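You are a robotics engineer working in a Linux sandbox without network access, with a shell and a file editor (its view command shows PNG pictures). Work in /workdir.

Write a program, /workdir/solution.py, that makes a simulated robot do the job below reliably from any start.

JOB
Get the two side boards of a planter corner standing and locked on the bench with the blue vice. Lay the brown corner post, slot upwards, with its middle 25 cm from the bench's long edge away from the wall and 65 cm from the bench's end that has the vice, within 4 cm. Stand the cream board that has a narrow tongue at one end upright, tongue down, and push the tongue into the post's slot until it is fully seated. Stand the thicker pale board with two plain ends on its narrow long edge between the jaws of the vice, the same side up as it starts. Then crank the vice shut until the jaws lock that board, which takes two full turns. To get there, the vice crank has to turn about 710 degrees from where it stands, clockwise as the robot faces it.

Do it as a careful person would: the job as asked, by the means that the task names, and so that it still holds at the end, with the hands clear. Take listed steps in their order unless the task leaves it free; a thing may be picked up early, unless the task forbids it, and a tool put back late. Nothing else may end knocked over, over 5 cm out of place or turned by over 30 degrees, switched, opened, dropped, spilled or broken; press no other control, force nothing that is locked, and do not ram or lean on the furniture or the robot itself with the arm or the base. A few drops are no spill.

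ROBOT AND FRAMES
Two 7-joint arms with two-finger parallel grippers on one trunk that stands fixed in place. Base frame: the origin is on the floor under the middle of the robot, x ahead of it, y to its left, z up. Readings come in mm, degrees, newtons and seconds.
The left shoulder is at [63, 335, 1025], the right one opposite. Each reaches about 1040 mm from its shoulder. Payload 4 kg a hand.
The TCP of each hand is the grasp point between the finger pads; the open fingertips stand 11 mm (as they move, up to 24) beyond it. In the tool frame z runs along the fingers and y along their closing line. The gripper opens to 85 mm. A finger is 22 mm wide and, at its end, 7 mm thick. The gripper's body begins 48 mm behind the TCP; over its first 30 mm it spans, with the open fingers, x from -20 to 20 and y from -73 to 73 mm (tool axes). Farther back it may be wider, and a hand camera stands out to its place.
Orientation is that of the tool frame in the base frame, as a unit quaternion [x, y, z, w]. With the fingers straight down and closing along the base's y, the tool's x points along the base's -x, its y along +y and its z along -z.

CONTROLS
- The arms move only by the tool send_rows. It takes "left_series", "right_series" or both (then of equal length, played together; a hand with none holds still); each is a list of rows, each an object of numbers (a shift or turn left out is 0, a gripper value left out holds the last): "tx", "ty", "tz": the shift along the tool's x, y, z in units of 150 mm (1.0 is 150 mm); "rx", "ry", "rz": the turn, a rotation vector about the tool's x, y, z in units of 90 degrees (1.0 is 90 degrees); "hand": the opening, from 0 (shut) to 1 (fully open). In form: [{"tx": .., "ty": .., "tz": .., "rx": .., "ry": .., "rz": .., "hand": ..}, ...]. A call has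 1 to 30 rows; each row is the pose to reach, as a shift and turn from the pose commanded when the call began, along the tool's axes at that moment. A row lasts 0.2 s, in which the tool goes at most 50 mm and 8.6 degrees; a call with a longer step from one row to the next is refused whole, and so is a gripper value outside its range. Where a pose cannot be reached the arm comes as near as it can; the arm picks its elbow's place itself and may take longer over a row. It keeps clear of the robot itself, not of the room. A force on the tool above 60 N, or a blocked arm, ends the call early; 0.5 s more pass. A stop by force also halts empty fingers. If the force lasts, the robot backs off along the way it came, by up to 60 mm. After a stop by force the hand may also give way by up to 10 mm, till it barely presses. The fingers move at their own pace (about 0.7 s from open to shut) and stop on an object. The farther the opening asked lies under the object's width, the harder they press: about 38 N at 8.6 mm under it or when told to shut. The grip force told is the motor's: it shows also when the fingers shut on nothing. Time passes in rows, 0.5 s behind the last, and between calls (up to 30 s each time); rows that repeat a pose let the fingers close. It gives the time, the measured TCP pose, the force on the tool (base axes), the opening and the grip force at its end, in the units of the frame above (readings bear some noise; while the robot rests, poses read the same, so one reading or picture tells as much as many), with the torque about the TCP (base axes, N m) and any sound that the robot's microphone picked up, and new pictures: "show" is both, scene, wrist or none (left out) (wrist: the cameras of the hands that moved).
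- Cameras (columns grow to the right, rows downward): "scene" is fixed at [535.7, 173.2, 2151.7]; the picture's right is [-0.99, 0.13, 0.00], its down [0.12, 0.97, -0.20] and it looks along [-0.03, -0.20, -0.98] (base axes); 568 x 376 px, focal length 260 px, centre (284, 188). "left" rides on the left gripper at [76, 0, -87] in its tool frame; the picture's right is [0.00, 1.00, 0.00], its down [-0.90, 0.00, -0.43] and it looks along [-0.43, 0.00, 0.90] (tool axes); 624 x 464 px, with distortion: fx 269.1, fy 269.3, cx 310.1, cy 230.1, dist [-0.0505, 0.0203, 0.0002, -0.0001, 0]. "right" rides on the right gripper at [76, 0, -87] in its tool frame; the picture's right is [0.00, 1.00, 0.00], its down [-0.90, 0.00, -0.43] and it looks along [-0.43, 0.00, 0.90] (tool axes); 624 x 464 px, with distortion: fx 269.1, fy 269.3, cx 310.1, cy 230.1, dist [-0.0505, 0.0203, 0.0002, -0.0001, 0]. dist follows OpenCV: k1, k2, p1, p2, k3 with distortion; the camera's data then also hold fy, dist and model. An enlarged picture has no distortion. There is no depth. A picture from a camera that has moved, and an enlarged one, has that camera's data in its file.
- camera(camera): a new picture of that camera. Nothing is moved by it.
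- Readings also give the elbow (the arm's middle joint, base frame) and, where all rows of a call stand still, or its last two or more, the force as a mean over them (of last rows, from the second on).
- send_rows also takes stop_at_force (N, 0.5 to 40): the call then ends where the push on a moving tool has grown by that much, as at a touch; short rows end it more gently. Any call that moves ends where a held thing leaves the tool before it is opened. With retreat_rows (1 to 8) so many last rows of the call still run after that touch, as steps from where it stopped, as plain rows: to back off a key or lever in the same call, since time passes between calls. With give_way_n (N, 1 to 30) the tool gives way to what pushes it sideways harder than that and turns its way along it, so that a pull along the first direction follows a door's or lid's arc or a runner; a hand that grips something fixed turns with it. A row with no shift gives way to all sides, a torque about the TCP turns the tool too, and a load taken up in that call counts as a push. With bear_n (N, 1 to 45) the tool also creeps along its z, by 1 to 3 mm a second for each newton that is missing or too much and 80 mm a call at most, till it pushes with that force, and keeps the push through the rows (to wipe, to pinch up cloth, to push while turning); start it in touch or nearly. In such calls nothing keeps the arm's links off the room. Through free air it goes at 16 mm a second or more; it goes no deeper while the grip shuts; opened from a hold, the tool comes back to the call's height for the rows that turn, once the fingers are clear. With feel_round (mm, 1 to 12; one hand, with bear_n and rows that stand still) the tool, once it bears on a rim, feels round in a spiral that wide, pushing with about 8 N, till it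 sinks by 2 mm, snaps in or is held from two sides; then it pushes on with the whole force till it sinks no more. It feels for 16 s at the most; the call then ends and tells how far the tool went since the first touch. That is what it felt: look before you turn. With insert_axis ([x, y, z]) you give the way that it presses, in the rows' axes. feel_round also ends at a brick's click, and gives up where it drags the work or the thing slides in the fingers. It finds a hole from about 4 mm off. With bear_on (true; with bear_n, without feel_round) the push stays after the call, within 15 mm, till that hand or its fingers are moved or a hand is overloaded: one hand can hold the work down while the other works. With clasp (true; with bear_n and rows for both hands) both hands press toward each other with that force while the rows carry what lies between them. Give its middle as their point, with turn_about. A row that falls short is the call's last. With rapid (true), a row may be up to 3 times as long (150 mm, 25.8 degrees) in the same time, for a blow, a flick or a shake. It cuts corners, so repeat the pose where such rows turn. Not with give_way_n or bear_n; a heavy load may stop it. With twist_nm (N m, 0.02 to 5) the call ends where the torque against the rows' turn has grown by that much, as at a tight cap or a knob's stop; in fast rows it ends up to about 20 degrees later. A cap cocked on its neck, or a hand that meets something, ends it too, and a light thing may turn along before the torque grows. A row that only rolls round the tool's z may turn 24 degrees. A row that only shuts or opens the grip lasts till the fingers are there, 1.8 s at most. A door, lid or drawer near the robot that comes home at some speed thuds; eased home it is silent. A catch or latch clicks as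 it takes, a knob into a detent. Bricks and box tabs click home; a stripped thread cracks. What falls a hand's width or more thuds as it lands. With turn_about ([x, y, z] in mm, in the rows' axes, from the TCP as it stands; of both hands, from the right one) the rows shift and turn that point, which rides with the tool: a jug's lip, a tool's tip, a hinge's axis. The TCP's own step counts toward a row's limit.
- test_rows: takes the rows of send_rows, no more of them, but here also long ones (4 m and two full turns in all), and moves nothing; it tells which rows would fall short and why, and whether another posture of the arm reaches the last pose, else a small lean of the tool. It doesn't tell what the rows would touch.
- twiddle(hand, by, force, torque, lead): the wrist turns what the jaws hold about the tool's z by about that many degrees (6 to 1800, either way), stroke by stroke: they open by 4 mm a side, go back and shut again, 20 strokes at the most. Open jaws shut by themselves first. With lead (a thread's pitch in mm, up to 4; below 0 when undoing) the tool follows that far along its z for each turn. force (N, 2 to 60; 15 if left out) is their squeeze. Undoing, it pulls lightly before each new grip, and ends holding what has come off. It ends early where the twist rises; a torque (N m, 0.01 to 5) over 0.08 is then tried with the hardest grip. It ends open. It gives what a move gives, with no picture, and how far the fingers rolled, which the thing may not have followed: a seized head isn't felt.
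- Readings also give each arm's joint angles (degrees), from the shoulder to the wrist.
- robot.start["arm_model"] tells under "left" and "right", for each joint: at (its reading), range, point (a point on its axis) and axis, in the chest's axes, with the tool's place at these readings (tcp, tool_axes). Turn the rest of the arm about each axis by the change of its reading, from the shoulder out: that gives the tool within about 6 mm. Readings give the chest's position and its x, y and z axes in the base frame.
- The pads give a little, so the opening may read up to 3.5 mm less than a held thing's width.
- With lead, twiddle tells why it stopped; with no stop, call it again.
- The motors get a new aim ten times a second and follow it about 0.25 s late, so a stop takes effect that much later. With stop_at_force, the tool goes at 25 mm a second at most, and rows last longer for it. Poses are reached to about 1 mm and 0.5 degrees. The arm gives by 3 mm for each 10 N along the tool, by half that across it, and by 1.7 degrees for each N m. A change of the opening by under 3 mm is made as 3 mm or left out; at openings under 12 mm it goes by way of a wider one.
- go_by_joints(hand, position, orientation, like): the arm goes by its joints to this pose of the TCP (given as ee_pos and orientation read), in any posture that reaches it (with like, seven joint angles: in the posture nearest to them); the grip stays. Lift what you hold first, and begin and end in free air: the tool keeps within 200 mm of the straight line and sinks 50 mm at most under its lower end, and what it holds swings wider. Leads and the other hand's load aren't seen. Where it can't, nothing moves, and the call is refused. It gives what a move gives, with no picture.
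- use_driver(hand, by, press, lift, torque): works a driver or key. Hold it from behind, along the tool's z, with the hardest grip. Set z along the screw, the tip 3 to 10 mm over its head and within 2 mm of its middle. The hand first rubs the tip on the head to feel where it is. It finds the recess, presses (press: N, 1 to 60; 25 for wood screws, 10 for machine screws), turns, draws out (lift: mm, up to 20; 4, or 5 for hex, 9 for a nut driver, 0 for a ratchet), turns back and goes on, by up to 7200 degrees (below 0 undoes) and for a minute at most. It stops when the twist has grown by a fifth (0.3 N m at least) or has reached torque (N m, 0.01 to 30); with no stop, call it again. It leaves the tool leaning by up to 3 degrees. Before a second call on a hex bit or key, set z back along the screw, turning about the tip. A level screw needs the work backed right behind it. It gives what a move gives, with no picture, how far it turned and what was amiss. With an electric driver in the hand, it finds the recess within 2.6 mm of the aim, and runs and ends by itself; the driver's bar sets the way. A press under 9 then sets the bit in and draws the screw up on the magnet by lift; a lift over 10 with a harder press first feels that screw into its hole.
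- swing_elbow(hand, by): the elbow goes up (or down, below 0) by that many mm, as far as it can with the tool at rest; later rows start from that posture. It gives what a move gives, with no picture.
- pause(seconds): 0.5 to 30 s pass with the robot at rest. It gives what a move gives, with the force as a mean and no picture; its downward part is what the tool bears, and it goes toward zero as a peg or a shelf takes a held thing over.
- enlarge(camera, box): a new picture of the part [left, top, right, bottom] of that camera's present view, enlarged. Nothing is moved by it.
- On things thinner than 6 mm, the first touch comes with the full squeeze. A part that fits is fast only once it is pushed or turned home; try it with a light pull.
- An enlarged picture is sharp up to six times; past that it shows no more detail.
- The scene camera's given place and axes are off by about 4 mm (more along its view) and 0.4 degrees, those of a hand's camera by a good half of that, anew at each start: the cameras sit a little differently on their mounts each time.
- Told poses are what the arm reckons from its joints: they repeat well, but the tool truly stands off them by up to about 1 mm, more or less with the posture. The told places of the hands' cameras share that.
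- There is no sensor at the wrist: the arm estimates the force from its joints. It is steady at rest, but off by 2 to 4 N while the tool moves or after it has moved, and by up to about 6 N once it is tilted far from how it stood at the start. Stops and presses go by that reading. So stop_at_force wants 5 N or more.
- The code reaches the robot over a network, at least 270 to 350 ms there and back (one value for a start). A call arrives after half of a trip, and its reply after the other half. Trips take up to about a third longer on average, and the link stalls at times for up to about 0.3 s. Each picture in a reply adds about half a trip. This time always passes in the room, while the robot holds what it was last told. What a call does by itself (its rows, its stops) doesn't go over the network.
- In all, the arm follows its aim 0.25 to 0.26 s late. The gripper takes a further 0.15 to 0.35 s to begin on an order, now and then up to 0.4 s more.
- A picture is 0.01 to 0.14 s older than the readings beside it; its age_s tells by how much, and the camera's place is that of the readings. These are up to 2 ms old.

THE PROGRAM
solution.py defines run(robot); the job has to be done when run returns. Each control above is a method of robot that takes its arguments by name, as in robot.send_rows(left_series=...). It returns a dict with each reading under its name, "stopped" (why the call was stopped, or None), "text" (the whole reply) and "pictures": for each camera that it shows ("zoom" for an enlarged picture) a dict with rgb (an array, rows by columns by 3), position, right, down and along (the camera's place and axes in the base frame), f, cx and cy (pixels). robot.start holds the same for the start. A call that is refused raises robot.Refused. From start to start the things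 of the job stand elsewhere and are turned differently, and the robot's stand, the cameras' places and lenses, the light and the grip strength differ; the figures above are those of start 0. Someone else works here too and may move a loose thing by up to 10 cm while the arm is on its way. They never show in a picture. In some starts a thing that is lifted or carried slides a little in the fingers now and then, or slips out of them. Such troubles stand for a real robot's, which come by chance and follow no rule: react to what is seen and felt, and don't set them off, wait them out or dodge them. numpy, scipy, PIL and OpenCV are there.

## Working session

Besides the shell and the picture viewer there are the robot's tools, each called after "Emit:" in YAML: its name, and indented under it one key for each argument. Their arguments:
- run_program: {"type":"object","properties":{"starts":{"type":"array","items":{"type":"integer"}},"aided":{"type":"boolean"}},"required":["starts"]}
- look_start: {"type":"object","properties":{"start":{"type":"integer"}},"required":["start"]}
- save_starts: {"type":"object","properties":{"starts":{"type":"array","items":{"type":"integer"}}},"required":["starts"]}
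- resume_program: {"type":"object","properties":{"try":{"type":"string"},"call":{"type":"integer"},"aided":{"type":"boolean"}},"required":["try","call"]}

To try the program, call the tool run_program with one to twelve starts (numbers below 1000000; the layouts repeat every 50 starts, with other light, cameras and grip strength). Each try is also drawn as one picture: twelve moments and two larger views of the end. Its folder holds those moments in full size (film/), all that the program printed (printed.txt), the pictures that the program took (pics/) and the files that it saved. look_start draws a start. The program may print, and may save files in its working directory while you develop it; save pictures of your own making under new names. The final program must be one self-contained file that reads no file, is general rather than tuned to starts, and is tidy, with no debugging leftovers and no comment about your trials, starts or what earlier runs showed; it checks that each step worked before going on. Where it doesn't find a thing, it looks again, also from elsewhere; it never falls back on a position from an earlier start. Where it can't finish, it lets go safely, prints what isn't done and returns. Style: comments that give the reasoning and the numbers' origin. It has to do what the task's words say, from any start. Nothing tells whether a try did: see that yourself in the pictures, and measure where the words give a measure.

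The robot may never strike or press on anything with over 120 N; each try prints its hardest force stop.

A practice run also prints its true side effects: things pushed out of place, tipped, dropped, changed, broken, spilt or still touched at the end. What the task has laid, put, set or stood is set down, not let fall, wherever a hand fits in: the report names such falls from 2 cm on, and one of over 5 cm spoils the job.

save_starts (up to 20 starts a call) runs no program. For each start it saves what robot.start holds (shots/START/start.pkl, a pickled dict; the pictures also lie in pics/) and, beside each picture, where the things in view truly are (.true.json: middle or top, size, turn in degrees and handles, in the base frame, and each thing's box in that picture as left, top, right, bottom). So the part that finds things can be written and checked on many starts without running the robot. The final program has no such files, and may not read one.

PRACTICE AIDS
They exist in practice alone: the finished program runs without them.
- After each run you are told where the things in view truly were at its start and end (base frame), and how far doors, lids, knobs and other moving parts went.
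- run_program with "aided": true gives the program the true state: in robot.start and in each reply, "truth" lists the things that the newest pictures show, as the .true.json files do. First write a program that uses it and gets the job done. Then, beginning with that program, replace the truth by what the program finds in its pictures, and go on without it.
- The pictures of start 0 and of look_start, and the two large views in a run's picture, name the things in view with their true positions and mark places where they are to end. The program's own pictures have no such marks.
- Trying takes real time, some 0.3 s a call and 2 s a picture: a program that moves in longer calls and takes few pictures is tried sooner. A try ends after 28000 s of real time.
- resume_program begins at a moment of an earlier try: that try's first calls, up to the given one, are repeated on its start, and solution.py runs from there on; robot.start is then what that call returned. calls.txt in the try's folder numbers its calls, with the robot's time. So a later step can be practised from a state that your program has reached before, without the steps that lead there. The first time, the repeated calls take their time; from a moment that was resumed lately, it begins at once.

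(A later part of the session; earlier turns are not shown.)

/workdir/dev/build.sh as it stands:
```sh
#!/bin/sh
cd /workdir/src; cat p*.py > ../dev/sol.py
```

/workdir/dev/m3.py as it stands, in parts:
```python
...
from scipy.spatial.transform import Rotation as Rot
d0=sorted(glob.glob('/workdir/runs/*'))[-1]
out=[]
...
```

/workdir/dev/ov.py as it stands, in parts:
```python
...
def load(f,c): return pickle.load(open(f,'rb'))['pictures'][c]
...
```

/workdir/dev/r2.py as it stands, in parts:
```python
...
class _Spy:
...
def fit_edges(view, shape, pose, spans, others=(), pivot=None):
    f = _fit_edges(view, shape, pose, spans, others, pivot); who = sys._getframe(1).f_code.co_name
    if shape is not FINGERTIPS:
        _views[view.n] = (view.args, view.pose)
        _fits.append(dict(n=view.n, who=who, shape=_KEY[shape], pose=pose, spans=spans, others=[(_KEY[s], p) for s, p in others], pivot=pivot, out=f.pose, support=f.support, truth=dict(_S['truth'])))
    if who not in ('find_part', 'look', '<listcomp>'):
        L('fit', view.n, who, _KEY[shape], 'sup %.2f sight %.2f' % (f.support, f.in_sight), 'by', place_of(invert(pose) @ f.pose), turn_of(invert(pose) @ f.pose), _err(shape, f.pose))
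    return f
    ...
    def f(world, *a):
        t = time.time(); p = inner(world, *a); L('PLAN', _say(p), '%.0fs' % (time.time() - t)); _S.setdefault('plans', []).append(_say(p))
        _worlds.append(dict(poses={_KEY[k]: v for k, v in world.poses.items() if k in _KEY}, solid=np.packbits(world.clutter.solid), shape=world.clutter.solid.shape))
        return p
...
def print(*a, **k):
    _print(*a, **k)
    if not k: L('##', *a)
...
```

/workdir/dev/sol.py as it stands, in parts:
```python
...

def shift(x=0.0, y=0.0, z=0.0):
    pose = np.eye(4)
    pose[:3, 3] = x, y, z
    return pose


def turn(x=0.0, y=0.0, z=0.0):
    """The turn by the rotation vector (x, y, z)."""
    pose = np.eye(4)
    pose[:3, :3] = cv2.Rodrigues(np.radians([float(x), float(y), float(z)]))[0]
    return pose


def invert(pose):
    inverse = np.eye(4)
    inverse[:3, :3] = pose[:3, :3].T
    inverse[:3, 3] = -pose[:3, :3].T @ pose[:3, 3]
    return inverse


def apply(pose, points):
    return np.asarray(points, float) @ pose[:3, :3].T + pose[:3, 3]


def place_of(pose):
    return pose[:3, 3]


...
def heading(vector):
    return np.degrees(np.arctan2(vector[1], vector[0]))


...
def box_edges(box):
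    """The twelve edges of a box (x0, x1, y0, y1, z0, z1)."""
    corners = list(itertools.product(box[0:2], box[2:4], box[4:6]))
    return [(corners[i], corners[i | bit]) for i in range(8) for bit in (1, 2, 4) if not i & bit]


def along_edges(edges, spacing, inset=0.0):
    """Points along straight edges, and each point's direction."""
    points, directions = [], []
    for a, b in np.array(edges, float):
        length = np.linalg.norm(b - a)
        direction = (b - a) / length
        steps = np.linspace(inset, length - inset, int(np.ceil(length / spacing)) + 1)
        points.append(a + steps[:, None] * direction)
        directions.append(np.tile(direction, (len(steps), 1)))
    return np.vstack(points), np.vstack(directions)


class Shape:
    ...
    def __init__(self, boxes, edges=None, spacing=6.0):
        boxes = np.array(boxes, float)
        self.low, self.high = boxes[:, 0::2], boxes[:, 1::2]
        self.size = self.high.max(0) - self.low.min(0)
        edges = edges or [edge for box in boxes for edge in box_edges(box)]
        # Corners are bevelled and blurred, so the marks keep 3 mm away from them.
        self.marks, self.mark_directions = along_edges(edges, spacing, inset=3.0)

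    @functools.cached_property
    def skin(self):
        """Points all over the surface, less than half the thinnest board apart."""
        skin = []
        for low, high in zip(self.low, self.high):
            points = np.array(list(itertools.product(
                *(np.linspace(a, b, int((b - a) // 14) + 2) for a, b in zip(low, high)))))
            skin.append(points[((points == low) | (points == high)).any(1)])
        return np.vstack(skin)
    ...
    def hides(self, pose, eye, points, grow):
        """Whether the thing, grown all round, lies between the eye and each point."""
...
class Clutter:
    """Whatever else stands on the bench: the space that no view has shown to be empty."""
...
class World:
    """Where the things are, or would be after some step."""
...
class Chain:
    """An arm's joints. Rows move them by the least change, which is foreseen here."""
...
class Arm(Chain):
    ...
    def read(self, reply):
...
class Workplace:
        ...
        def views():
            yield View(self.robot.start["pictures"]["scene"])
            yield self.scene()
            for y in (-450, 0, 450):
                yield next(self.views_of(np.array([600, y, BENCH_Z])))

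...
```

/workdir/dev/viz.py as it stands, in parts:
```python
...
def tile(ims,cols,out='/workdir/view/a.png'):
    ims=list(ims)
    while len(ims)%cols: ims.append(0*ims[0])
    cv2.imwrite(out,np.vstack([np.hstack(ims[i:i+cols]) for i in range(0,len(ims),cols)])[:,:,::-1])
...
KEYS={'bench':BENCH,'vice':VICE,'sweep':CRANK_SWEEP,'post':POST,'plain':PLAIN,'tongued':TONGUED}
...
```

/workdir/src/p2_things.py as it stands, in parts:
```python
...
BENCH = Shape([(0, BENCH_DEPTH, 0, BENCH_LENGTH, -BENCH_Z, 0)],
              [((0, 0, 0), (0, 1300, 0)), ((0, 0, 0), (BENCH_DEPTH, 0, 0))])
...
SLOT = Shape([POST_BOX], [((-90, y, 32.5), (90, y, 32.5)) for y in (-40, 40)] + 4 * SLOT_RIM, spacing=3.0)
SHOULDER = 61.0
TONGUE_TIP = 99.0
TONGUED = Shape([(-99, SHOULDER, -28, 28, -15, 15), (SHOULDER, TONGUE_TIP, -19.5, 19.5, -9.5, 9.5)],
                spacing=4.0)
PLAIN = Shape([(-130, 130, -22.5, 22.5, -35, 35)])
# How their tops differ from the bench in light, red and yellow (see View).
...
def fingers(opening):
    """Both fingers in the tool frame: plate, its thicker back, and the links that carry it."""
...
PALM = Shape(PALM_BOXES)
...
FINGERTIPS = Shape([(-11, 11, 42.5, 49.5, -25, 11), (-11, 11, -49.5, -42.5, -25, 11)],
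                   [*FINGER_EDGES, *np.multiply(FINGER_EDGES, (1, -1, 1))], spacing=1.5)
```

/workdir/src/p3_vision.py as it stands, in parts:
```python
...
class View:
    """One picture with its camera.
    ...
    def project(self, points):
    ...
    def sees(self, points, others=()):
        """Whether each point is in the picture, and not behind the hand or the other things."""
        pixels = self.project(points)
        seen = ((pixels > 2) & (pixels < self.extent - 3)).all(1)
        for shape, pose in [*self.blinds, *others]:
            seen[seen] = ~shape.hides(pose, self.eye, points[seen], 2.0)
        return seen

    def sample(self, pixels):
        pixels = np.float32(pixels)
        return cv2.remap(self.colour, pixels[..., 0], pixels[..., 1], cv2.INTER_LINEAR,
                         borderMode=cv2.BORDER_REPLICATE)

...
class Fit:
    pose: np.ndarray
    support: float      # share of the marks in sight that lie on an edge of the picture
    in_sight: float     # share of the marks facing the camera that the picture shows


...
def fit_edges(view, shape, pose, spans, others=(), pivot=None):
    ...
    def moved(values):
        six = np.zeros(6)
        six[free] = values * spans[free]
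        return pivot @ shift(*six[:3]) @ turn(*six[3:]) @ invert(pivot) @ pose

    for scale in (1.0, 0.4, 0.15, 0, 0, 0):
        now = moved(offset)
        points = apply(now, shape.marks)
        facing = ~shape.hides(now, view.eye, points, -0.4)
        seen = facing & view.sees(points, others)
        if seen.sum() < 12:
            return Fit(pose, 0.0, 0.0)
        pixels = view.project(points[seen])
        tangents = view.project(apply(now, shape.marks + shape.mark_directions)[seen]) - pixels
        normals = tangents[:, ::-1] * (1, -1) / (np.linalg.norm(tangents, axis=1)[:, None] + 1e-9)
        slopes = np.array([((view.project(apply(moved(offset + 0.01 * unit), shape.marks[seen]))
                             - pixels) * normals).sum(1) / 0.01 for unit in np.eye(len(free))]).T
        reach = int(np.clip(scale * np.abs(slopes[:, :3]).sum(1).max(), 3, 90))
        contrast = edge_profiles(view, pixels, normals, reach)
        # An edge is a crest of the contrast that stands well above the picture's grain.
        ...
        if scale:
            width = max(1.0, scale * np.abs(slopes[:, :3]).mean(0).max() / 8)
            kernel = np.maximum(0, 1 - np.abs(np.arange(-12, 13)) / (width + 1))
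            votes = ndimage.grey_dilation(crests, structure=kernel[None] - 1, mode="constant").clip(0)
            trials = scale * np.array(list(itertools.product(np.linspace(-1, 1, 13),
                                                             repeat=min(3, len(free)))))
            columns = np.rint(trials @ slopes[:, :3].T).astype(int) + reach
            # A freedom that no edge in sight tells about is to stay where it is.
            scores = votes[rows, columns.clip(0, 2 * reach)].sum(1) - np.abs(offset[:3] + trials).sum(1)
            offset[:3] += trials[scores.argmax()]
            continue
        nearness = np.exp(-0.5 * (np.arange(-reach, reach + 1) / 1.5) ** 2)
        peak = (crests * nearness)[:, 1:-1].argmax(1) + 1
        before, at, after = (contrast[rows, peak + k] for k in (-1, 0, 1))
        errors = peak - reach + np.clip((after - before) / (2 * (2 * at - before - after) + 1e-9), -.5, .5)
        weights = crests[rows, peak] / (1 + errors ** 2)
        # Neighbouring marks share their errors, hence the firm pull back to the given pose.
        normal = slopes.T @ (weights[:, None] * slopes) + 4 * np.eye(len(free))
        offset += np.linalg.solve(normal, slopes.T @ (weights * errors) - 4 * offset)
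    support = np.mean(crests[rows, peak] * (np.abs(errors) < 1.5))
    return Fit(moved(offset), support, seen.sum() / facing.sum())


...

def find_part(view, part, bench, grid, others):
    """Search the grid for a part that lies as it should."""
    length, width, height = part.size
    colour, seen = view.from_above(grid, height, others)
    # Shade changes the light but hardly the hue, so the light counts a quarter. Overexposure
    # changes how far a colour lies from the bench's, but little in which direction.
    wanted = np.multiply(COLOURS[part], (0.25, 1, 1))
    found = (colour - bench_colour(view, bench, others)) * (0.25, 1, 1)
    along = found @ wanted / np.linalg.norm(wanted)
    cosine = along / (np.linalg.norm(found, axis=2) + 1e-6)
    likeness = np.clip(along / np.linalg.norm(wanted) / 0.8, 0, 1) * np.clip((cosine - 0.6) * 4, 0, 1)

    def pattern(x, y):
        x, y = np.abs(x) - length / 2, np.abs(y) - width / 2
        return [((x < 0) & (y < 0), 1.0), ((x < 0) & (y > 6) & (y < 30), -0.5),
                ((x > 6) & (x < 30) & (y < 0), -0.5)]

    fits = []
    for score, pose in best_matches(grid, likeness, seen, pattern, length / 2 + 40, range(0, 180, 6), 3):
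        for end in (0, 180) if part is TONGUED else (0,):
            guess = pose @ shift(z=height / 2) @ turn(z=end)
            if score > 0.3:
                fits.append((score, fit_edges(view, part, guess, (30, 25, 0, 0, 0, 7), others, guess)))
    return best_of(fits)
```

```bash
cd /workdir; cat >> dev/viz.py <<'EOF'
KEYS.update(slot=SLOT,tips=FINGERTIPS,palm=PALM)
import glob as _g
class Dump:
    def __init__(s,path):
        if not path.startswith('/'): path=sorted(_g.glob('/workdir/runs/'+path+'*'))[-1]
        s.path=path; s.__dict__.update(pickle.load(open(path+'/dump.pkl','rb')))
    def view(s,n):
        (pic,cor,tool,opening),pose=s.views[n]
        v=View(pic,cor,[(PALM,tool[0]),(fingers(round(min(opening,85))),tool[0])] if tool else [])
        v.pose=pose; v.eye=place_of(pose); v.pic=pic; v.tool=tool[0] if tool else None; return v
    def of(s,n,who=None): return [f for f in s.fits if f['n']==n and (f['who']==who if who else f['who'] not in('find_part','<listcomp>'))]
    def draw(s,n,items=None,k=1):
        v=s.view(n); im=cv2.resize(v.pic['rgb'],None,fx=k,fy=k,interpolation=cv2.INTER_CUBIC)
        if items is None: items=[(KEYS[f['shape']],f['out'],c) for f,c in zip(s.of(n)[::-1],[(255,0,0),(0,0,255),(0,200,0),(255,0,255)]) if f['out'] is not None]
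        for sh,p,col in items:
            pts=apply(p,sh.marks); ok=~sh.hides(p,v.eye,pts,-.4)&v.sees(pts)
            for q in (v.project(pts[ok])+.5)*k-.5: cv2.circle(im,tuple(np.int32(q*16)),14,col,-1,cv2.LINE_AA,4)
        cv2.putText(im,str(n),(4,14),0,.5,(255,0,255),1)
        return im
    def world(s,k):
        e=s.worlds[k]; poses={KEYS[a]:b for a,b in e['poses'].items()}; arms=[Chain(s.start,'left'),Chain(s.start,'right')]; arms[0].side='L'; arms[1].side='R'
        c=Clutter(poses[BENCH]); c.solid=np.unpackbits(e['solid'])[:np.prod(e['shape'])].reshape(e['shape'])>0
        return World(c,{**poses,**{a.column:shift(*a.shoulder) for a in arms}}),arms
def pad(im,h=464,w=624):
    k=min(h/im.shape[0],w/im.shape[1]); im=cv2.resize(im,None,fx=k,fy=k,interpolation=cv2.INTER_AREA) if abs(k-1)>1e-3 else im
    o=np.zeros((h,w,3),np.uint8); o[:im.shape[0],:im.shape[1]]=im[:h,:w]; return o
EOF
cat > dev/show.py <<'EOF'
from viz import *
d=Dump(sys.argv[1]); ns=eval(sys.argv[2]); sc=float(sys.argv[4]) if len(sys.argv)>4 else 1
tile([pad(d.draw(n),int(464*sc),int(624*sc)) for n in ns],int(sys.argv[3]) if len(sys.argv)>3 else 2)
EOF
grep -v "^.\{6,11\}   [lr] " runs/014_start0/log.txt | cut -c1-170 | sed -n '75,140p' | grep -v "spot .* plain"
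```

```text
  332 c118 fit 29 see_held post sup 0.71 sight 0.35 by [ 3.  0. -2.] [-0.  -0.1 -0. ] err [ 0.2  1.3 -2.4] yaw -0.3 tilt 0/0.3
  337 c121 fit 30 see_held post sup 0.84 sight 0.42 by [-2.1  0.   0.3] [-0.  -0.4 -0. ] err [-0.8  0.1 -0.9] yaw -0.6 tilt 0/0.4
  342 c125 fit 31 see_held post sup 0.82 sight 0.38 by [ 1.8  0.  -0.4] [-0.  -0.7  0. ] err [ 0.4  0.7 -1. ] yaw -0.0 tilt 0/0.9
  350 c130 spot 32 post sup 0.93 sight 0.88 err [-0.3 -0.1  0.5] yaw 0.3 tilt 0/0.0
  361 c134 spot 33 post sup 0.90 sight 1.00 err [ 6.4 -2.9  0.5] yaw -0.7 tilt 0/0.0
  361 c134 spot 33 tongued sup 0.94 sight 1.00 err [ 9.6 -4.3  0. ] yaw -1.4 tilt 0/0.0
  361 c134 PLAN tobL0.5 t0 x0 h30 1s
  373 c138 spot 34 tongued sup 0.81 sight 1.00 err [-1.9  1.8  0. ] yaw 0.2 tilt 0/0.0
  378 c142 spot 35 tongued sup 0.76 sight 1.00 err [-1.1  0.6  0. ] yaw 0.2 tilt 0/0.0
  386 c146 fit 36 see_held tongued sup 0.72 sight 0.68 by [-4.3  0.  -3.6] [0.  9.6 0. ] err [ 1.7 -2.   2. ] yaw 0.0 tilt 2/9.5
  390 c149 fit 37 see_held tongued sup 0.70 sight 0.65 by [-0.3 -0.  17.4] [ 0.   0.1 -0. ] err [ 1.2  1.1 18.3] yaw 0.5 tilt 2/9.8
  395 c153 fit 38 see_held tongued sup 0.83 sight 0.57 by [  5.8  -0.  -22.1] [-0.   1.7  0. ] err [-0.5  2.4 -4.1] yaw 0.3 tilt 0/1.6
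  400 c157 fit 39 see_held tongued sup 0.86 sight 0.67 by [-0.3 -0.  -4. ] [ 0.  -2.8 -0. ] err [-0.2  2.  -7.7] yaw -0.3 tilt 0/2.3
  406 c161 fit 40 see_held tongued sup 0.85 sight 0.73 by [ 0.5  0.  -0.8] [ 0. -1. -0.] err [-0.5  1.6 -9.6] yaw 0.2 tilt 2/0.9
  419 c168 ## Trying again: the tongued board does not go down into its place.
  431 c174 spot 41 post sup 0.92 sight 1.00 err [ 6.1 -3.1  0.5] yaw -0.7 tilt 0/0.0
  431 c174 spot 41 tongued sup 0.94 sight 1.00 err [ 9.7 -4.1  0. ] yaw -1.9 tilt 0/0.0
  431 c174 PLAN tobL0.5 t0 x0 h30 1s
  443 c178 spot 42 tongued sup 0.83 sight 1.00 err [-1.2  1.6  0. ] yaw -0.3 tilt 0/0.0
  448 c182 spot 43 tongued sup 0.82 sight 1.00 err [-1.3  2.1  0. ] yaw -0.2 tilt 0/0.0
  456 c186 fit 44 see_held tongued sup 0.69 sight 0.64 by [-2.3 -0.  -4. ] [-0.  -0.8  0. ] err [-0.1  0.8 -5.1] yaw -0.2 tilt 0/0.8
  459 c189 fit 45 see_held tongued sup 0.62 sight 0.65 by [ 0.2  0.  -1.6] [-0.   0.1 -0. ] err [ 0.5  1.1 -5.6] yaw 0.3 tilt 0/0.9
  464 c193 fit 46 see_held tongued sup 0.63 sight 0.65 by [ 0.1  0.  -0.3] [-0.  -1.1 -0. ] err [ 0.4  1.5 -6.7] yaw 0.3 tilt 1/1.1
  469 c197 fit 47 see_held tongued sup 0.67 sight 0.64 by [-0.4  0.   1.8] [0. 1. 0.] err [ 0.3  1.  -4.5] yaw 0.2 tilt 1/0.4
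  473 c201 fit 48 see_held tongued sup 0.64 sight 0.63 by [0.  0.  2.6] [0.  1.2 0. ] err [ 0.6  0.9 -1.9] yaw 0.2 tilt 0/1.1
  480 c206 spot 49 tongued sup 0.85 sight 1.00 err [-1.2  2.3  0. ] yaw 0.6 tilt 0/0.0
  490 c210 spot 50 post sup 0.91 sight 1.00 err [ 5.9 -3.2  0.5] yaw -0.8 tilt 0/0.0
  490 c210 spot 50 tongued sup 0.94 sight 1.00 err [10.8 -4.3  0. ] yaw -0.5 tilt 0/0.0
  490 c210 PLAN toSL1.5 t35 x-15 h30 0s
  501 c214 spot 51 tongued sup 0.90 sight 1.00 err [ 0.5 -1.9  0. ] yaw 0.9 tilt 0/0.0
  507 c218 spot 52 tongued sup 0.99 sight 0.47 err [ 17.2 -35.2   0. ] yaw 0.2 tilt 0/0.0
  507 c218 ## Trying again: the tongued board has moved.
  520 c224 spot 53 post sup 0.93 sight 1.00 err [ 6.1 -3.1  0.5] yaw -0.8 tilt 0/0.0
  520 c224 spot 53 tongued sup 0.97 sight 1.00 err [10.9 -5.5  0. ] yaw -0.5 tilt 0/0.0
  520 c224 spot 53 tongued sup 0.97 sight 1.00 err [10.9 -5.4  0. ] yaw -0.6 tilt 0/0.0
  528 c227 spot 54 tongued sup 0.98 sight 1.00 err [-0.1  0.1  0. ] yaw 0.4 tilt 0/0.0
  528 c227 PLAN toSL1.2 t35 x-15 h30 0s
  539 c231 spot 55 tongued sup 0.92 sight 1.00 err [ 0.9 -2.   0. ] yaw 0.4 tilt 0/0.0
  544 c235 spot 56 tongued sup 0.97 sight 0.88 err [ 0.6 -1.4  0. ] yaw 0.4 tilt 0/0.0
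  552 c239 fit 57 see_held tongued sup 0.95 sight 0.55 by [ 1.8  0.  -2.1] [-0.  -0.1 -0. ] err [ 0.2  0.3 -1.8] yaw 0.7 tilt 1/0.2
  552 c239 fit 57 see_held tongued sup 0.96 sight 0.55 by [ 0.2  0.3 -0.4] [-0.1 -0.1 -0. ] err [-0.2  0.4 -2.2] yaw 0.7 tilt 1/0.1
  558 c242 fit 58 see_held tongued sup 0.78 sight 0.58 by [ 2.5  0.  -3.6] [ 0.  0. -0.] err [ 4.6 -3.8 -2.4] yaw 81.5 tilt 90/89.6
  558 c242 fit 58 see_held tongued sup 0.81 sight 0.58 by [-0.   1.4 -0. ] [ 0.1 -0.1 -0.1] err [ 3.6 -4.8 -2.3] yaw 81.4 tilt 90/89.5
  562 c245 fit 59 see_held tongued sup 0.54 sight 0.57 by [ 0.6  0.  -2.7] [-0.  -1.1 -0. ] err [ 5.2 -7.1 -3.2] yaw -38.8 tilt 91/89.0
  562 c245 fit 59 see_held tongued sup 0.81 sight 0.56 by [-1.9 -0.4  1.1] [-0.  -0.6 -0.2] err [ 4.6 -6.1 -1.3] yaw -38.8 tilt 91/88.4
  562 c245 fit 59 see_base slot sup 0.97 sight 0.38 by [0.1 0.  0. ] [0.  0.  0.1] err [-0.2 -0.   0.5] yaw 0.4 tilt 0/0.0
  564 c247 fit 60 see_held tongued sup 0.71 sight 0.56 by [-0.3  0.   0.6] [ 0.  -0.3 -0. ] err [ 5.  -4.8 -1.3] yaw 8.6 tilt 92/89.8
  564 c247 fit 60 see_held tongued sup 0.79 sight 0.57 by [-0.  -1.6  0.2] [-0.   0.1  0.1] err [ 6.  -3.5 -1.3] yaw 8.7 tilt 92/89.9
  564 c247 fit 60 see_base slot sup 0.97 sight 0.38 by [ 0.  -0.2  0. ] [0.  0.  0.2] err [-0.  -0.1  0.5] yaw 0.6 tilt 0/0.0
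  566 c249 fit 61 see_held tongued sup 0.61 sight 0.58 by [-0.8  0.  -1.4] [-0.  -8.7 -0. ] err [ 7.2 -4.8 -0.5] yaw -9.4 tilt 92/81.2
  566 c249 fit 61 see_held tongued sup 0.67 sight 0.58 by [-0.   0.5  0.1] [-0.2  0.1 -0.2] err [ 6.8 -5.1 -0.4] yaw -9.2 tilt 92/81.2
  566 c249 fit 61 see_base slot sup 0.94 sight 0.12 by [0.  0.4 0. ] [ 0.   0.  -0.3] err [-0.3  0.2  0.5] yaw 0.3 tilt 0/0.0
  589 c254 fit 62 see_held tongued sup 0.79 sight 0.46 by [-0.4  0.   1.7] [ 0.   9.1 -0. ] err [ 5.2 -4.3  0.5] yaw 1.7 tilt 103/79.3
  589 c254 fit 62 see_held tongued sup 0.88 sight 0.46 by [ 0.1  0.  -0.2] [0.1 0.3 0.4] err [ 5.4 -4.5  0.4] yaw 1.5 tilt 103/79.1
  606 c261 ## Trying again: the left arm fell short by 18 mm.
  619 c267 spot 63 post sup 0.94 sight 1.00 err [ 4.8 -3.7  0.5] yaw -0.8 tilt 0/0.0
  619 c267 spot 63 tongued sup 0.98 sight 1.00 err [10.4 -3.6  0. ] yaw -0.5 tilt 0/0.0
  619 c267 PLAN tobL0.5 t0 x0 h30 1s
  631 c271 spot 64 tongued sup 0.85 sight 1.00 err [-0.7  1.9  0. ] yaw 0.5 tilt 0/0.0
  636 c275 spot 65 tongued sup 0.85 sight 1.00 err [-0.7  2.6  0. ] yaw 0.5 tilt 0/0.0
  644 c279 fit 66 see_held tongued sup 0.67 sight 0.65 by [-1.8 -0.  -6.1] [-0.  -0.7 -0. ] err [-0.   1.1 -5.2] yaw 0.5 tilt 1/0.5
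```

```bash
cd /workdir/dev; python3 show.py 014 "[6,29,36,44,52,58,59,61,62]" 3 0.85
```

```text
(no output)
```

View /workdir/view/a.png

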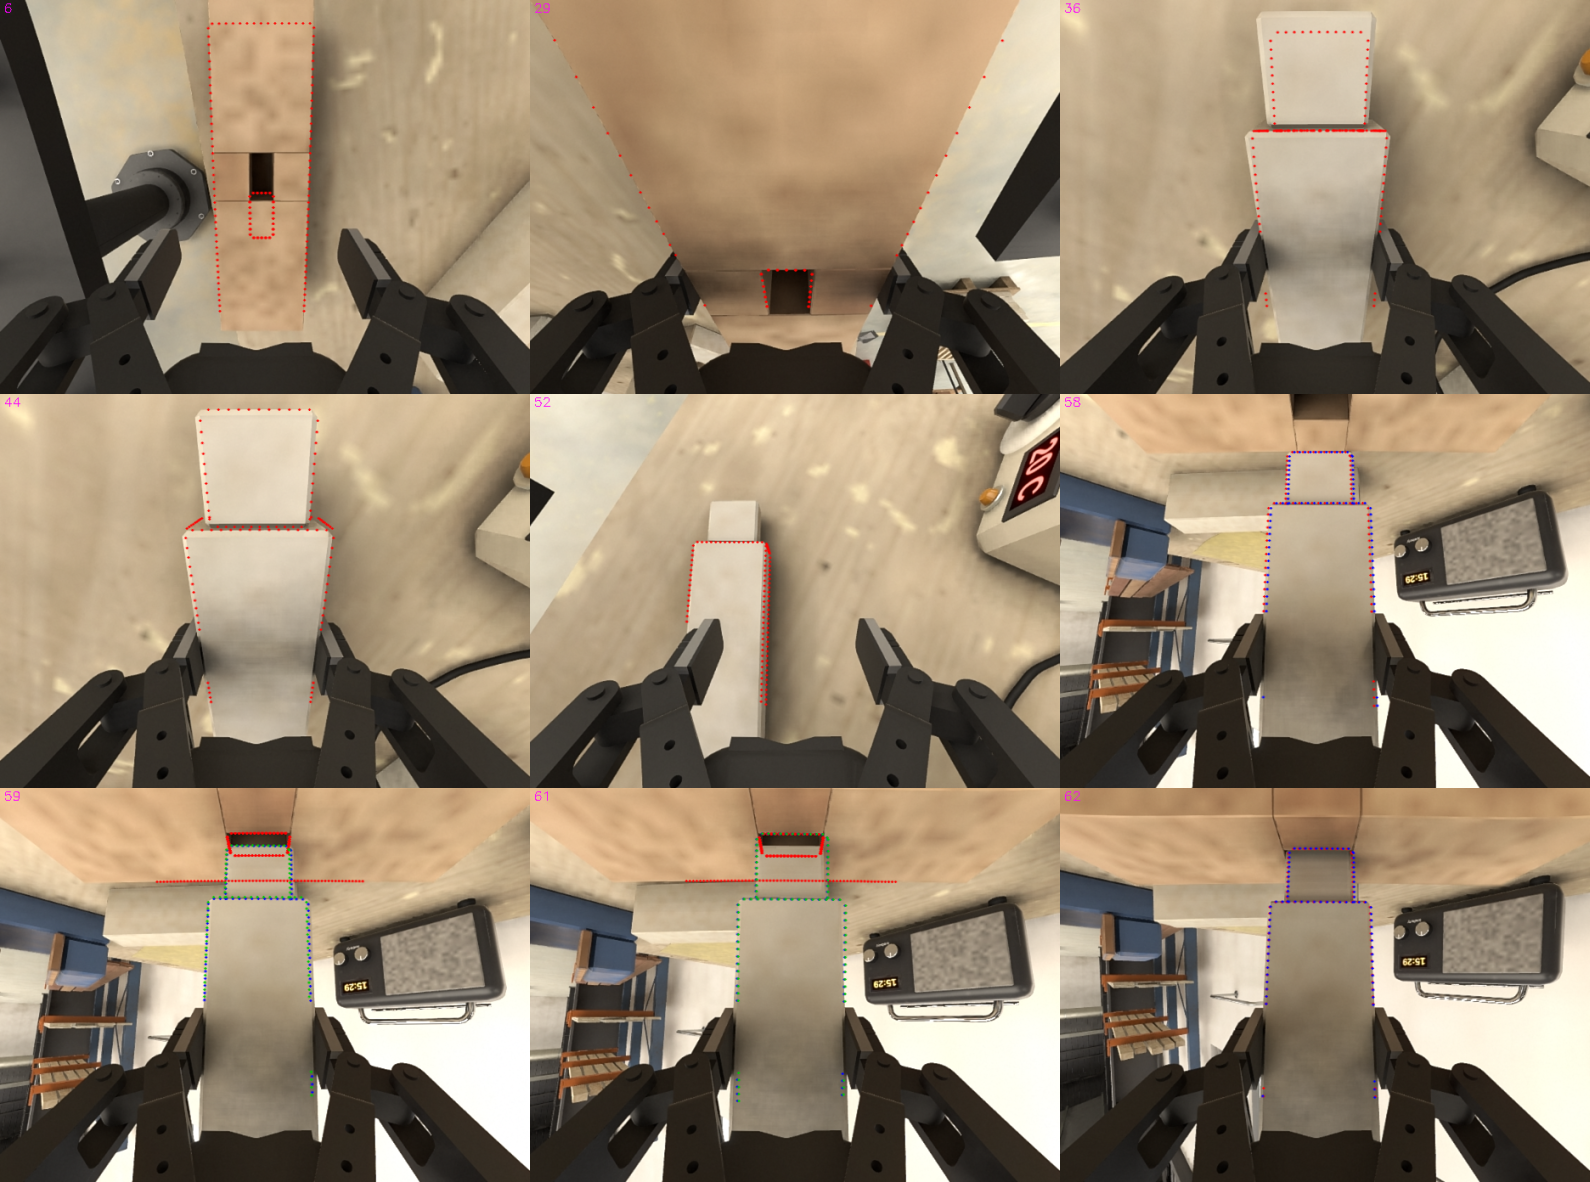

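```bash
cd /workdir/dev; cat > t13.py <<'EOF'
from viz import *
d=Dump('014')
ims=[]
for n,box in ((44,(190,0,430,240)),(58,(190,0,430,240)),(59,(190,0,430,240)),(56,(190,60,430,300)),(43,(190,0,430,240)),(62,(190,0,430,240))):
    im=d.view(n).pic['rgb'][box[1]:box[3],box[0]:box[2]]
    ims.append(cv2.resize(im,None,fx=2.2,fy=2.2,interpolation=cv2.INTER_CUBIC))
tile(ims,3)
for n in (44,45,57,58,59,60,61,62):
    f=d.of(n)[0]; t=f['truth']['tenoned rail']; print(n,{k:v for k,v in t.items() if k not in('name','box','size')}, place_of(d.view(n).tool))
EOF
python3 t13.py; sed -n '/ c236 /,/ c262 /p' ../runs/014_start0/log.txt | grep  "^.\{6,11\}   [lr] " | cut -c1-330
```

```text
44 {'centre': [684.0, 470.0, 891.0], 'yaw': 116.0, 'tilt': 0, 'foot_top_z': [875.0, 907.0]} [683.  473.  900.8]
45 {'centre': [640.0, 469.0, 896.0], 'yaw': 115.0, 'tilt': 0, 'foot_top_z': [880.0, 911.0]} [639.5 471.9 906.9]
57 {'centre': [611.0, 415.0, 890.0], 'yaw': 115.0, 'tilt': 1, 'foot_top_z': [874.0, 906.0]} [618.8 399.6 904. ]
58 {'centre': [706.0, 149.0, 1056.0], 'yaw': 54.0, 'tilt': 90, 'foot_top_z': [957.0, 1156.0]} [ 696.8  159.1 1074. ]
59 {'centre': [703.0, 155.0, 1025.0], 'yaw': -6.0, 'tilt': 91, 'foot_top_z': [926.0, 1125.0]} [ 693.4  165.  1042.5]
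60 {'centre': [702.0, 155.0, 1024.0], 'yaw': -53.0, 'tilt': 92, 'foot_top_z': [924.0, 1123.0]} [ 692.8  166.3 1040.5]
61 {'centre': [701.0, 154.0, 1023.0], 'yaw': -35.0, 'tilt': 92, 'foot_top_z': [923.0, 1122.0]} [ 691.9  164.9 1039.6]
62 {'centre': [699.0, 162.0, 1009.0], 'yaw': -46.0, 'tilt': 103, 'foot_top_z': [910.0, 1109.0]} [ 687.7  174.5 1021.8]
  549 c236   l 14 {'stop_at_force': 10}  [619.4 399.3 878.5] F [ 0.4 -1.1  1.2] w 74.4 0.1 
  551 c237   l 1  {'hand': 0.0} [619.3 399.2 878.5] F [ 0.3 -0.9  0.9] w 55.9 37.5 
  552 c238   l 3   [618.8 399.6 904. ] F [ 0.7 -0.5 -0.7] w 55.9 37.7 
  554 c240   l 1   [620.  399.8 908.8] F [ 1.5 -0.6 -1.8] w 55.9 37.5 
  558 c241   l 14   [ 696.8  159.1 1074. ] F [ 1.4  3.  -3.1] w 55.9 37.7 
  560 c243   l 2   [ 694.3  164.4 1078.6] F [ 1.6  1.  -4.1] w 55.9 37.0 
  562 c244   l 8 {'stop_at_force': 10}  [ 693.4  165.  1042.5] F [ 2.4  1.9 -1.7] w 55.9 37.5 
  564 c246   l 1 {'stop_at_force': 10}  [ 692.8  166.3 1040.5] F [ 2.8  1.6 -1.7] w 55.9 38.0 
  566 c248   l 1 {'stop_at_force': 10}  [ 691.9  164.9 1039.6] F [ 1.9  2.8 -1.8] w 55.9 37.1 
  568 c250   l 2 {'stop_at_force': 10}  [ 689.3  167.7 1036.1] F [ 0.8  0.8 -2.3] w 55.9 37.1 
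  570 c251   l 11 {'stop_at_force': 10}  [ 689.   168.2 1026.2] F [ 0.9  2.1 -0.5] w 55.9 38.1 stopped in row 5 (left hand): the force on the tool changed by as much as was asked; the commanded pose now lies on the row's line, as far along as the tool got
  587 c252   l 1 {'bear_n': 15, 'feel_round': 4}  [ 689.1  173.9 1023.2] F [2.  2.5 5.5] w 55.9 37.3 
  589 c253   l 5 {'bear_n': 25}  [ 687.7  174.5 1021.8] F [-5.5  6.9 22.8] w 55.9 37.5 
  591 c255   l 4   [ 689.7  175.2 1030.9] F [ 3.   3.3 -2.2] w 55.9 37.9 
  596 c256   l 16   [619.1 399.3 907.8] F [-1.1 -1.9 -0.5] w 55.9 37.6 
  598 c257   l 8 {'stop_at_force': 10}  [620.5 397.7 878.4] F [ 0.8 -0.6  4.3] w 55.9 37.5 
  600 c258   l 1  {'hand': 0.8705882352941177} [620.3 397.6 878.3] F [-0.6 -0.3  0.6] w 74.4 0.0 
  602 c259   l 4   [630.  378.5 909.3] F [ 0.7 -0.1 -0.4] w 74.1 0.1 
  604 c260   l 3   [646.6 344.5 966.8] F [-1.4 -0.7  0.7] w 74.1 0.1 
  606 c261   l 1  {'hand': 1.0} [646.5 344.4 966.7] F [-1.3 -0.8  0.7] w 85.3 0.1 
  608 c262   l 5   [ 632.6  319.  1020.8] F [-1.1 -1.9 -0.6] w 85.3 0.1 
```

View /workdir/view/a.png

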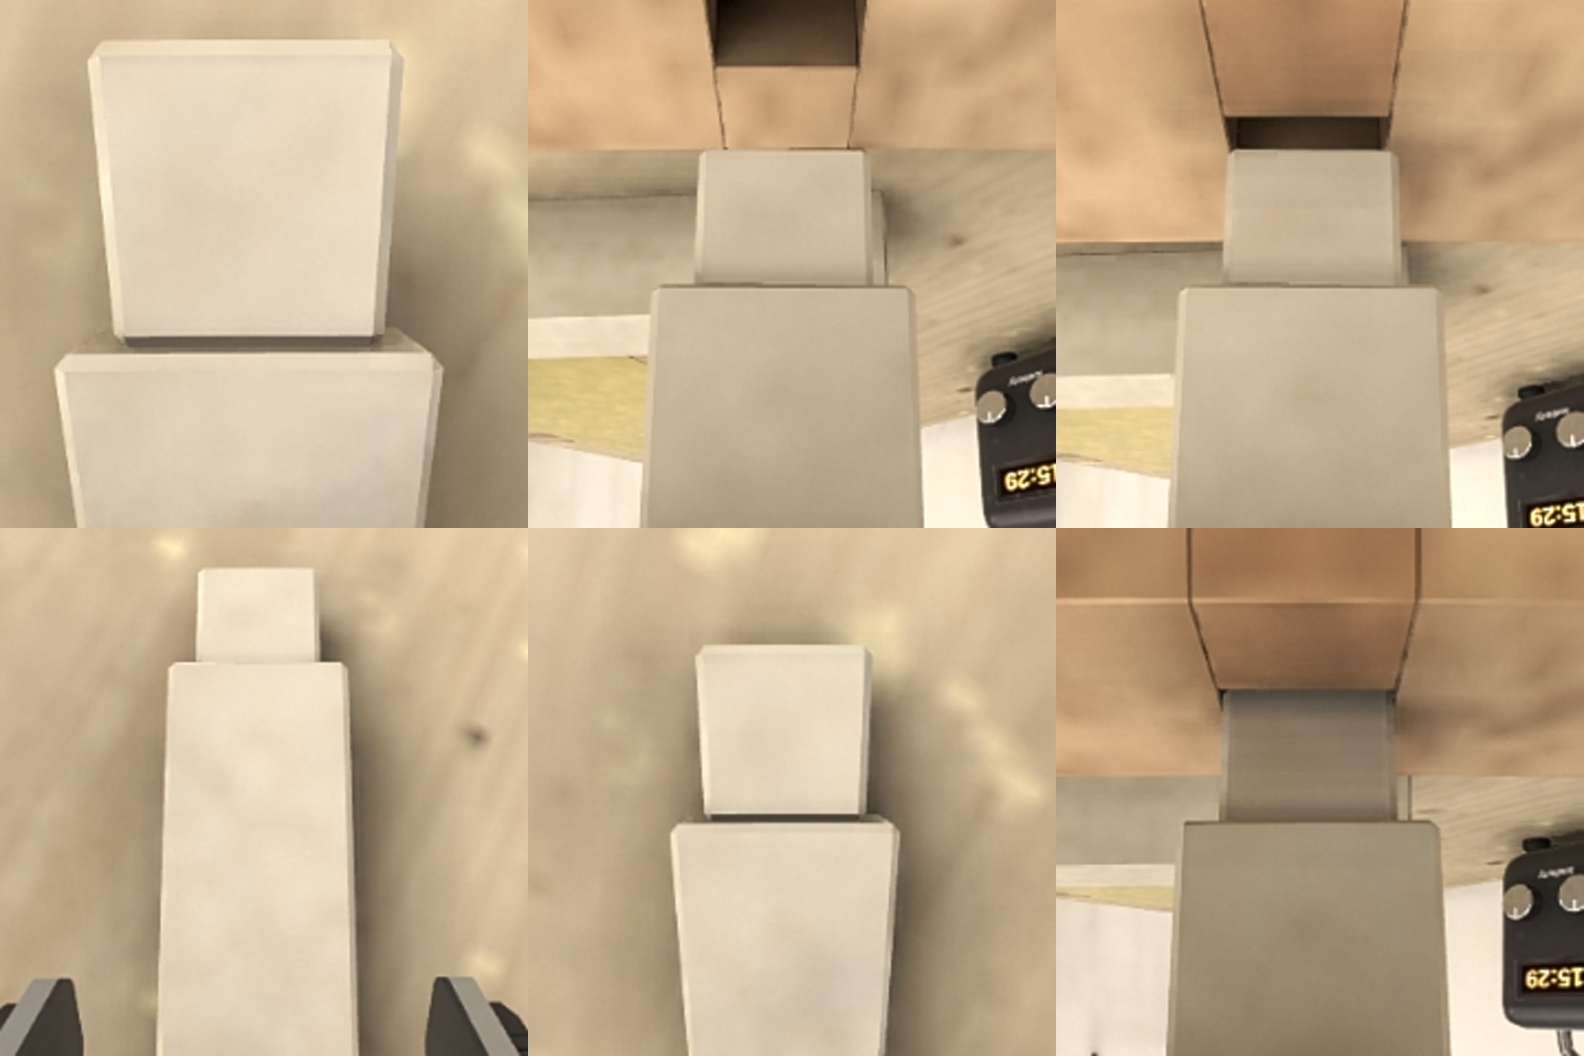

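```bash
cd /workdir; python3 - <<'EOF'
def sub(path, a, b, n=1):
    s=open(path).read(); assert a in s, (path,a); open(path,'w').write(s.replace(a,b,n))
s=open('src/p1_geom.py').read()
i=s.index('def along_edges'); j=s.index('    @functools.cached_property')
s=s[:i]+'''def bevel_edges(box, bevel):
    """Both rims of the bevel on each edge of a box, and the normals of the facets that meet there."""
    middle = np.reshape(box, (3, 2)).mean(1)
    for edge in np.array(box_edges(box), float):
        first, second = [normal for normal in np.diag(np.sign(edge.mean(0) - middle)) if normal.any()]
        yield (*edge - bevel * second, first, first + second)
        yield (*edge - bevel * first, second, first + second)


class Shape:
    """A rigid thing: boxes that fill it, and marks along the edges by which a camera knows it."""

    def __init__(self, boxes, edges=None, spacing=6.0):
        boxes = np.array(boxes, float)
        self.low, self.high = boxes[:, 0::2], boxes[:, 1::2]
        self.size = self.high.max(0) - self.low.min(0)
        marks = []
        for a, b, *facets in edges or [edge for box in boxes for edge in box_edges(box)]:
            length = np.linalg.norm(np.subtract(b, a))
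            direction = np.subtract(b, a) / length
            # Corners are rounded and blurred, so the marks keep 3 mm away from them.
            marks += [(a + step * direction, direction, *(facets or np.zeros((2, 3))))
                      for step in np.linspace(3, length - 3, int(np.ceil(length / spacing)) + 1)]
        self.marks, self.mark_directions, *self.facets = np.transpose(marks, (1, 0, 2))

    def mark_weights(self, pose, eye):
        """How clearly each mark should show from the eye: 0 where the thing itself hides it."""
        rays = apply(invert(pose), eye) - self.marks
        first, second = ((normals * rays).sum(1) > 0 for normals in self.facets)
        # A bevel's rim is plain to see on the outline, and faint between two facets in view.
        bevelled = self.facets[0].any()
        weights = np.where(first & second, 0.3, first | second) if bevelled else 1.0
        return weights * ~self.hides(pose, eye, apply(pose, self.marks), -BEVEL if bevelled else -0.4)

'''+s[j:]
s=s.replace('''def shift(x=0.0''','''BEVEL = 2.0     # of the boards' edges


def shift(x=0.0''',1)
open('src/p1_geom.py','w').write(s)
sub('src/p2_things.py','''TONGUED = Shape([(-99, SHOULDER, -28, 28, -15, 15), (SHOULDER, TONGUE_TIP, -19.5, 19.5, -9.5, 9.5)],
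                spacing=4.0)
PLAIN = Shape([(-130, 130, -22.5, 22.5, -35, 35)])''','''BOARD_BOX = (-99, SHOULDER, -28, 28, -15, 15)
TONGUE_BOX = (SHOULDER, TONGUE_TIP, -19.5, 19.5, -9.5, 9.5)
TONGUED = Shape([BOARD_BOX, TONGUE_BOX], [*bevel_edges(BOARD_BOX, BEVEL), *bevel_edges(TONGUE_BOX, BEVEL)], 4.0)
PLAIN_BOX = (-130, 130, -22.5, 22.5, -35, 35)
PLAIN = Shape([PLAIN_BOX], [*bevel_edges(PLAIN_BOX, BEVEL)])''')
s=open('src/p3_vision.py').read()
s=s.replace('''        facing = ~shape.hides(now, view.eye, points, -0.4)
        seen = facing & view.sees(points, others)
''','''        clarity = shape.mark_weights(now, view.eye)
        seen = (clarity > 0) & view.sees(points, others)
''').replace('return Fit(pose, 0.0, 0.0)','return Fit(pose, 0.0, 0.0, 0.0)')
s=s.replace('''scores = votes[rows, columns.clip(0, 2 * reach)].sum(1) - np.abs''','''scores = votes[rows, columns.clip(0, 2 * reach)] @ clarity[seen] - np.abs''')
s=s.replace("weights = crests[rows, peak] / (1 + errors ** 2)","weights = clarity[seen] * crests[rows, peak] / (1 + errors ** 2)")
s=s.replace('''    support = np.mean(crests[rows, peak] * (np.abs(errors) < 1.5))
    return Fit(moved(offset), support, seen.sum() / facing.sum())''','''    hits, counts = crests[rows, peak] * (np.abs(errors) < 1.5), clarity[seen]
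    crosswise = counts * (np.abs(shape.mark_directions[seen, 0]) < 0.5)
    return Fit(moved(offset), hits @ counts / counts.sum(), hits @ crosswise / (crosswise.sum() + 1),
               counts.sum() / clarity.sum())''')
s=s.replace('''    in_sight: float ''','''    ends: float         # the same for the crosswise edges, which alone tell the place lengthwise
    in_sight: float ''')
open('src/p3_vision.py','w').write(s)
EOF
sh dev/build.sh; cd dev; cat > t14.py <<'EOF'
from viz import *
import sol
d=Dump('014')
def model(b,bt,w,t,sh):
    B=(-99,sh,-28,28,-15,15); T=(sh,99,-w,w,-t,t)
    return Shape([B,T],[*bevel_edges(B,b),*bevel_edges(T,bt)],4.0)
# crest positions across the width, back-projected on the known top plane, for boards on the bench
for n in (35,43,56,55,65,44,48):
    v=d.view(n); f=[f for f in d.of(n) if f['shape']=='tongued'][0]; p=f['out']
    t=f['truth']['tenoned rail']
    if n in(44,48): p=shift(*t['centre'])@turn(z=heading(p[:,0]))
    out='%d '%n
    for name,xs,z in (('body',(25,50),15),('tongue',(70,90),9.5)):
        ys=np.arange(-34,34,.1); X,Y=np.meshgrid(np.linspace(*xs,20),ys,indexing='ij')
        c=v.sample(v.project(apply(p,np.dstack([X,Y,0*X+z])))).mean(0)
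        g=np.linalg.norm((c[4:]-c[:-4])*(.5,1,1),axis=1); k=np.flatnonzero((g==ndimage.maximum_filter1d(g,13))&(g>.12*g.max()))
        out+=' %s %s'%(name,' '.join('%.1f(%.0f)'%(ys[i+2],g[i]*1000) for i in k))
    xs=np.arange(50,108,.1); Y,X=np.meshgrid(np.linspace(-12,12,20),xs,indexing='ij')
    for z in (15,9.5):
        c=v.sample(v.project(apply(p,np.dstack([X,Y,0*X+z])))).mean(0)
        g=np.linalg.norm((c[4:]-c[:-4])*(.5,1,1),axis=1); k=np.flatnonzero((g==ndimage.maximum_filter1d(g,13))&(g>.08*g.max()))
        out+='\n     z%s %s'%(z,' '.join('%.1f(%.0f)'%(xs[i+2],g[i]*1000) for i in k))
    print(out,'eye',apply(invert(p),v.eye))
EOF
python3 t14.py
```

```text
35  body -27.6(111) -25.9(34) 27.5(84) tongue -19.8(101) -17.9(42) 19.8(97)
     z15 61.4(202) 62.9(233) 97.4(118)
     z9.5 60.9(195) 62.4(224) 98.2(117) eye [ 76.   -1.4 162.4]
43  body -27.5(105) -25.8(38) 27.6(82) tongue -19.7(84) -17.8(46) 19.8(97)
     z15 59.3(185) 61.3(205) 95.7(104)
     z9.5 58.8(179) 60.8(198) 96.5(101) eye [ 74.1  -1.1 162.3]
56  body -27.9(83) -26.0(26) 27.5(58) tongue -19.7(45) -18.5(36) 19.6(58)
     z15 60.6(7) 64.2(4) 94.7(32)
     z9.5 63.8(7) 67.9(3) 99.2(32) eye [-40.7  -1.6 181.3]
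55  body -27.8(65) 27.5(59) tongue -24.6(7) -20.1(44) 19.9(50)
     z15 61.9(8) 64.6(4) 94.8(31)
     z9.5 65.0(7) 67.9(4) 99.0(31) eye [-64.4  -1.9 217.1]
65  body -27.6(102) -25.8(33) 27.7(85) tongue -19.7(116) -17.8(34) 19.9(98)
     z15 59.7(183) 61.2(221) 95.7(140)
     z9.5 59.2(176) 60.7(213) 96.5(139) eye [ 74.5  -1.  162.2]
44  body -26.7(96) -25.3(44) 26.0(24) 27.4(96) tongue -19.0(63) -17.3(67) 18.3(21) 19.8(114)
     z15 62.4(178) 64.5(222) 97.5(90)
     z9.5 61.3(168) 63.6(216) 98.8(88) eye [78.3 -2.2 96.5]
48  body -27.5(129) -26.1(65) 25.2(23) 26.6(117) tongue -19.7(185) -18.1(56) 19.1(129)
     z15 62.4(181) 64.7(212) 97.7(146)
     z9.5 61.2(169) 63.7(199) 98.9(147) eye [79.6 -2.6 95.6]
```

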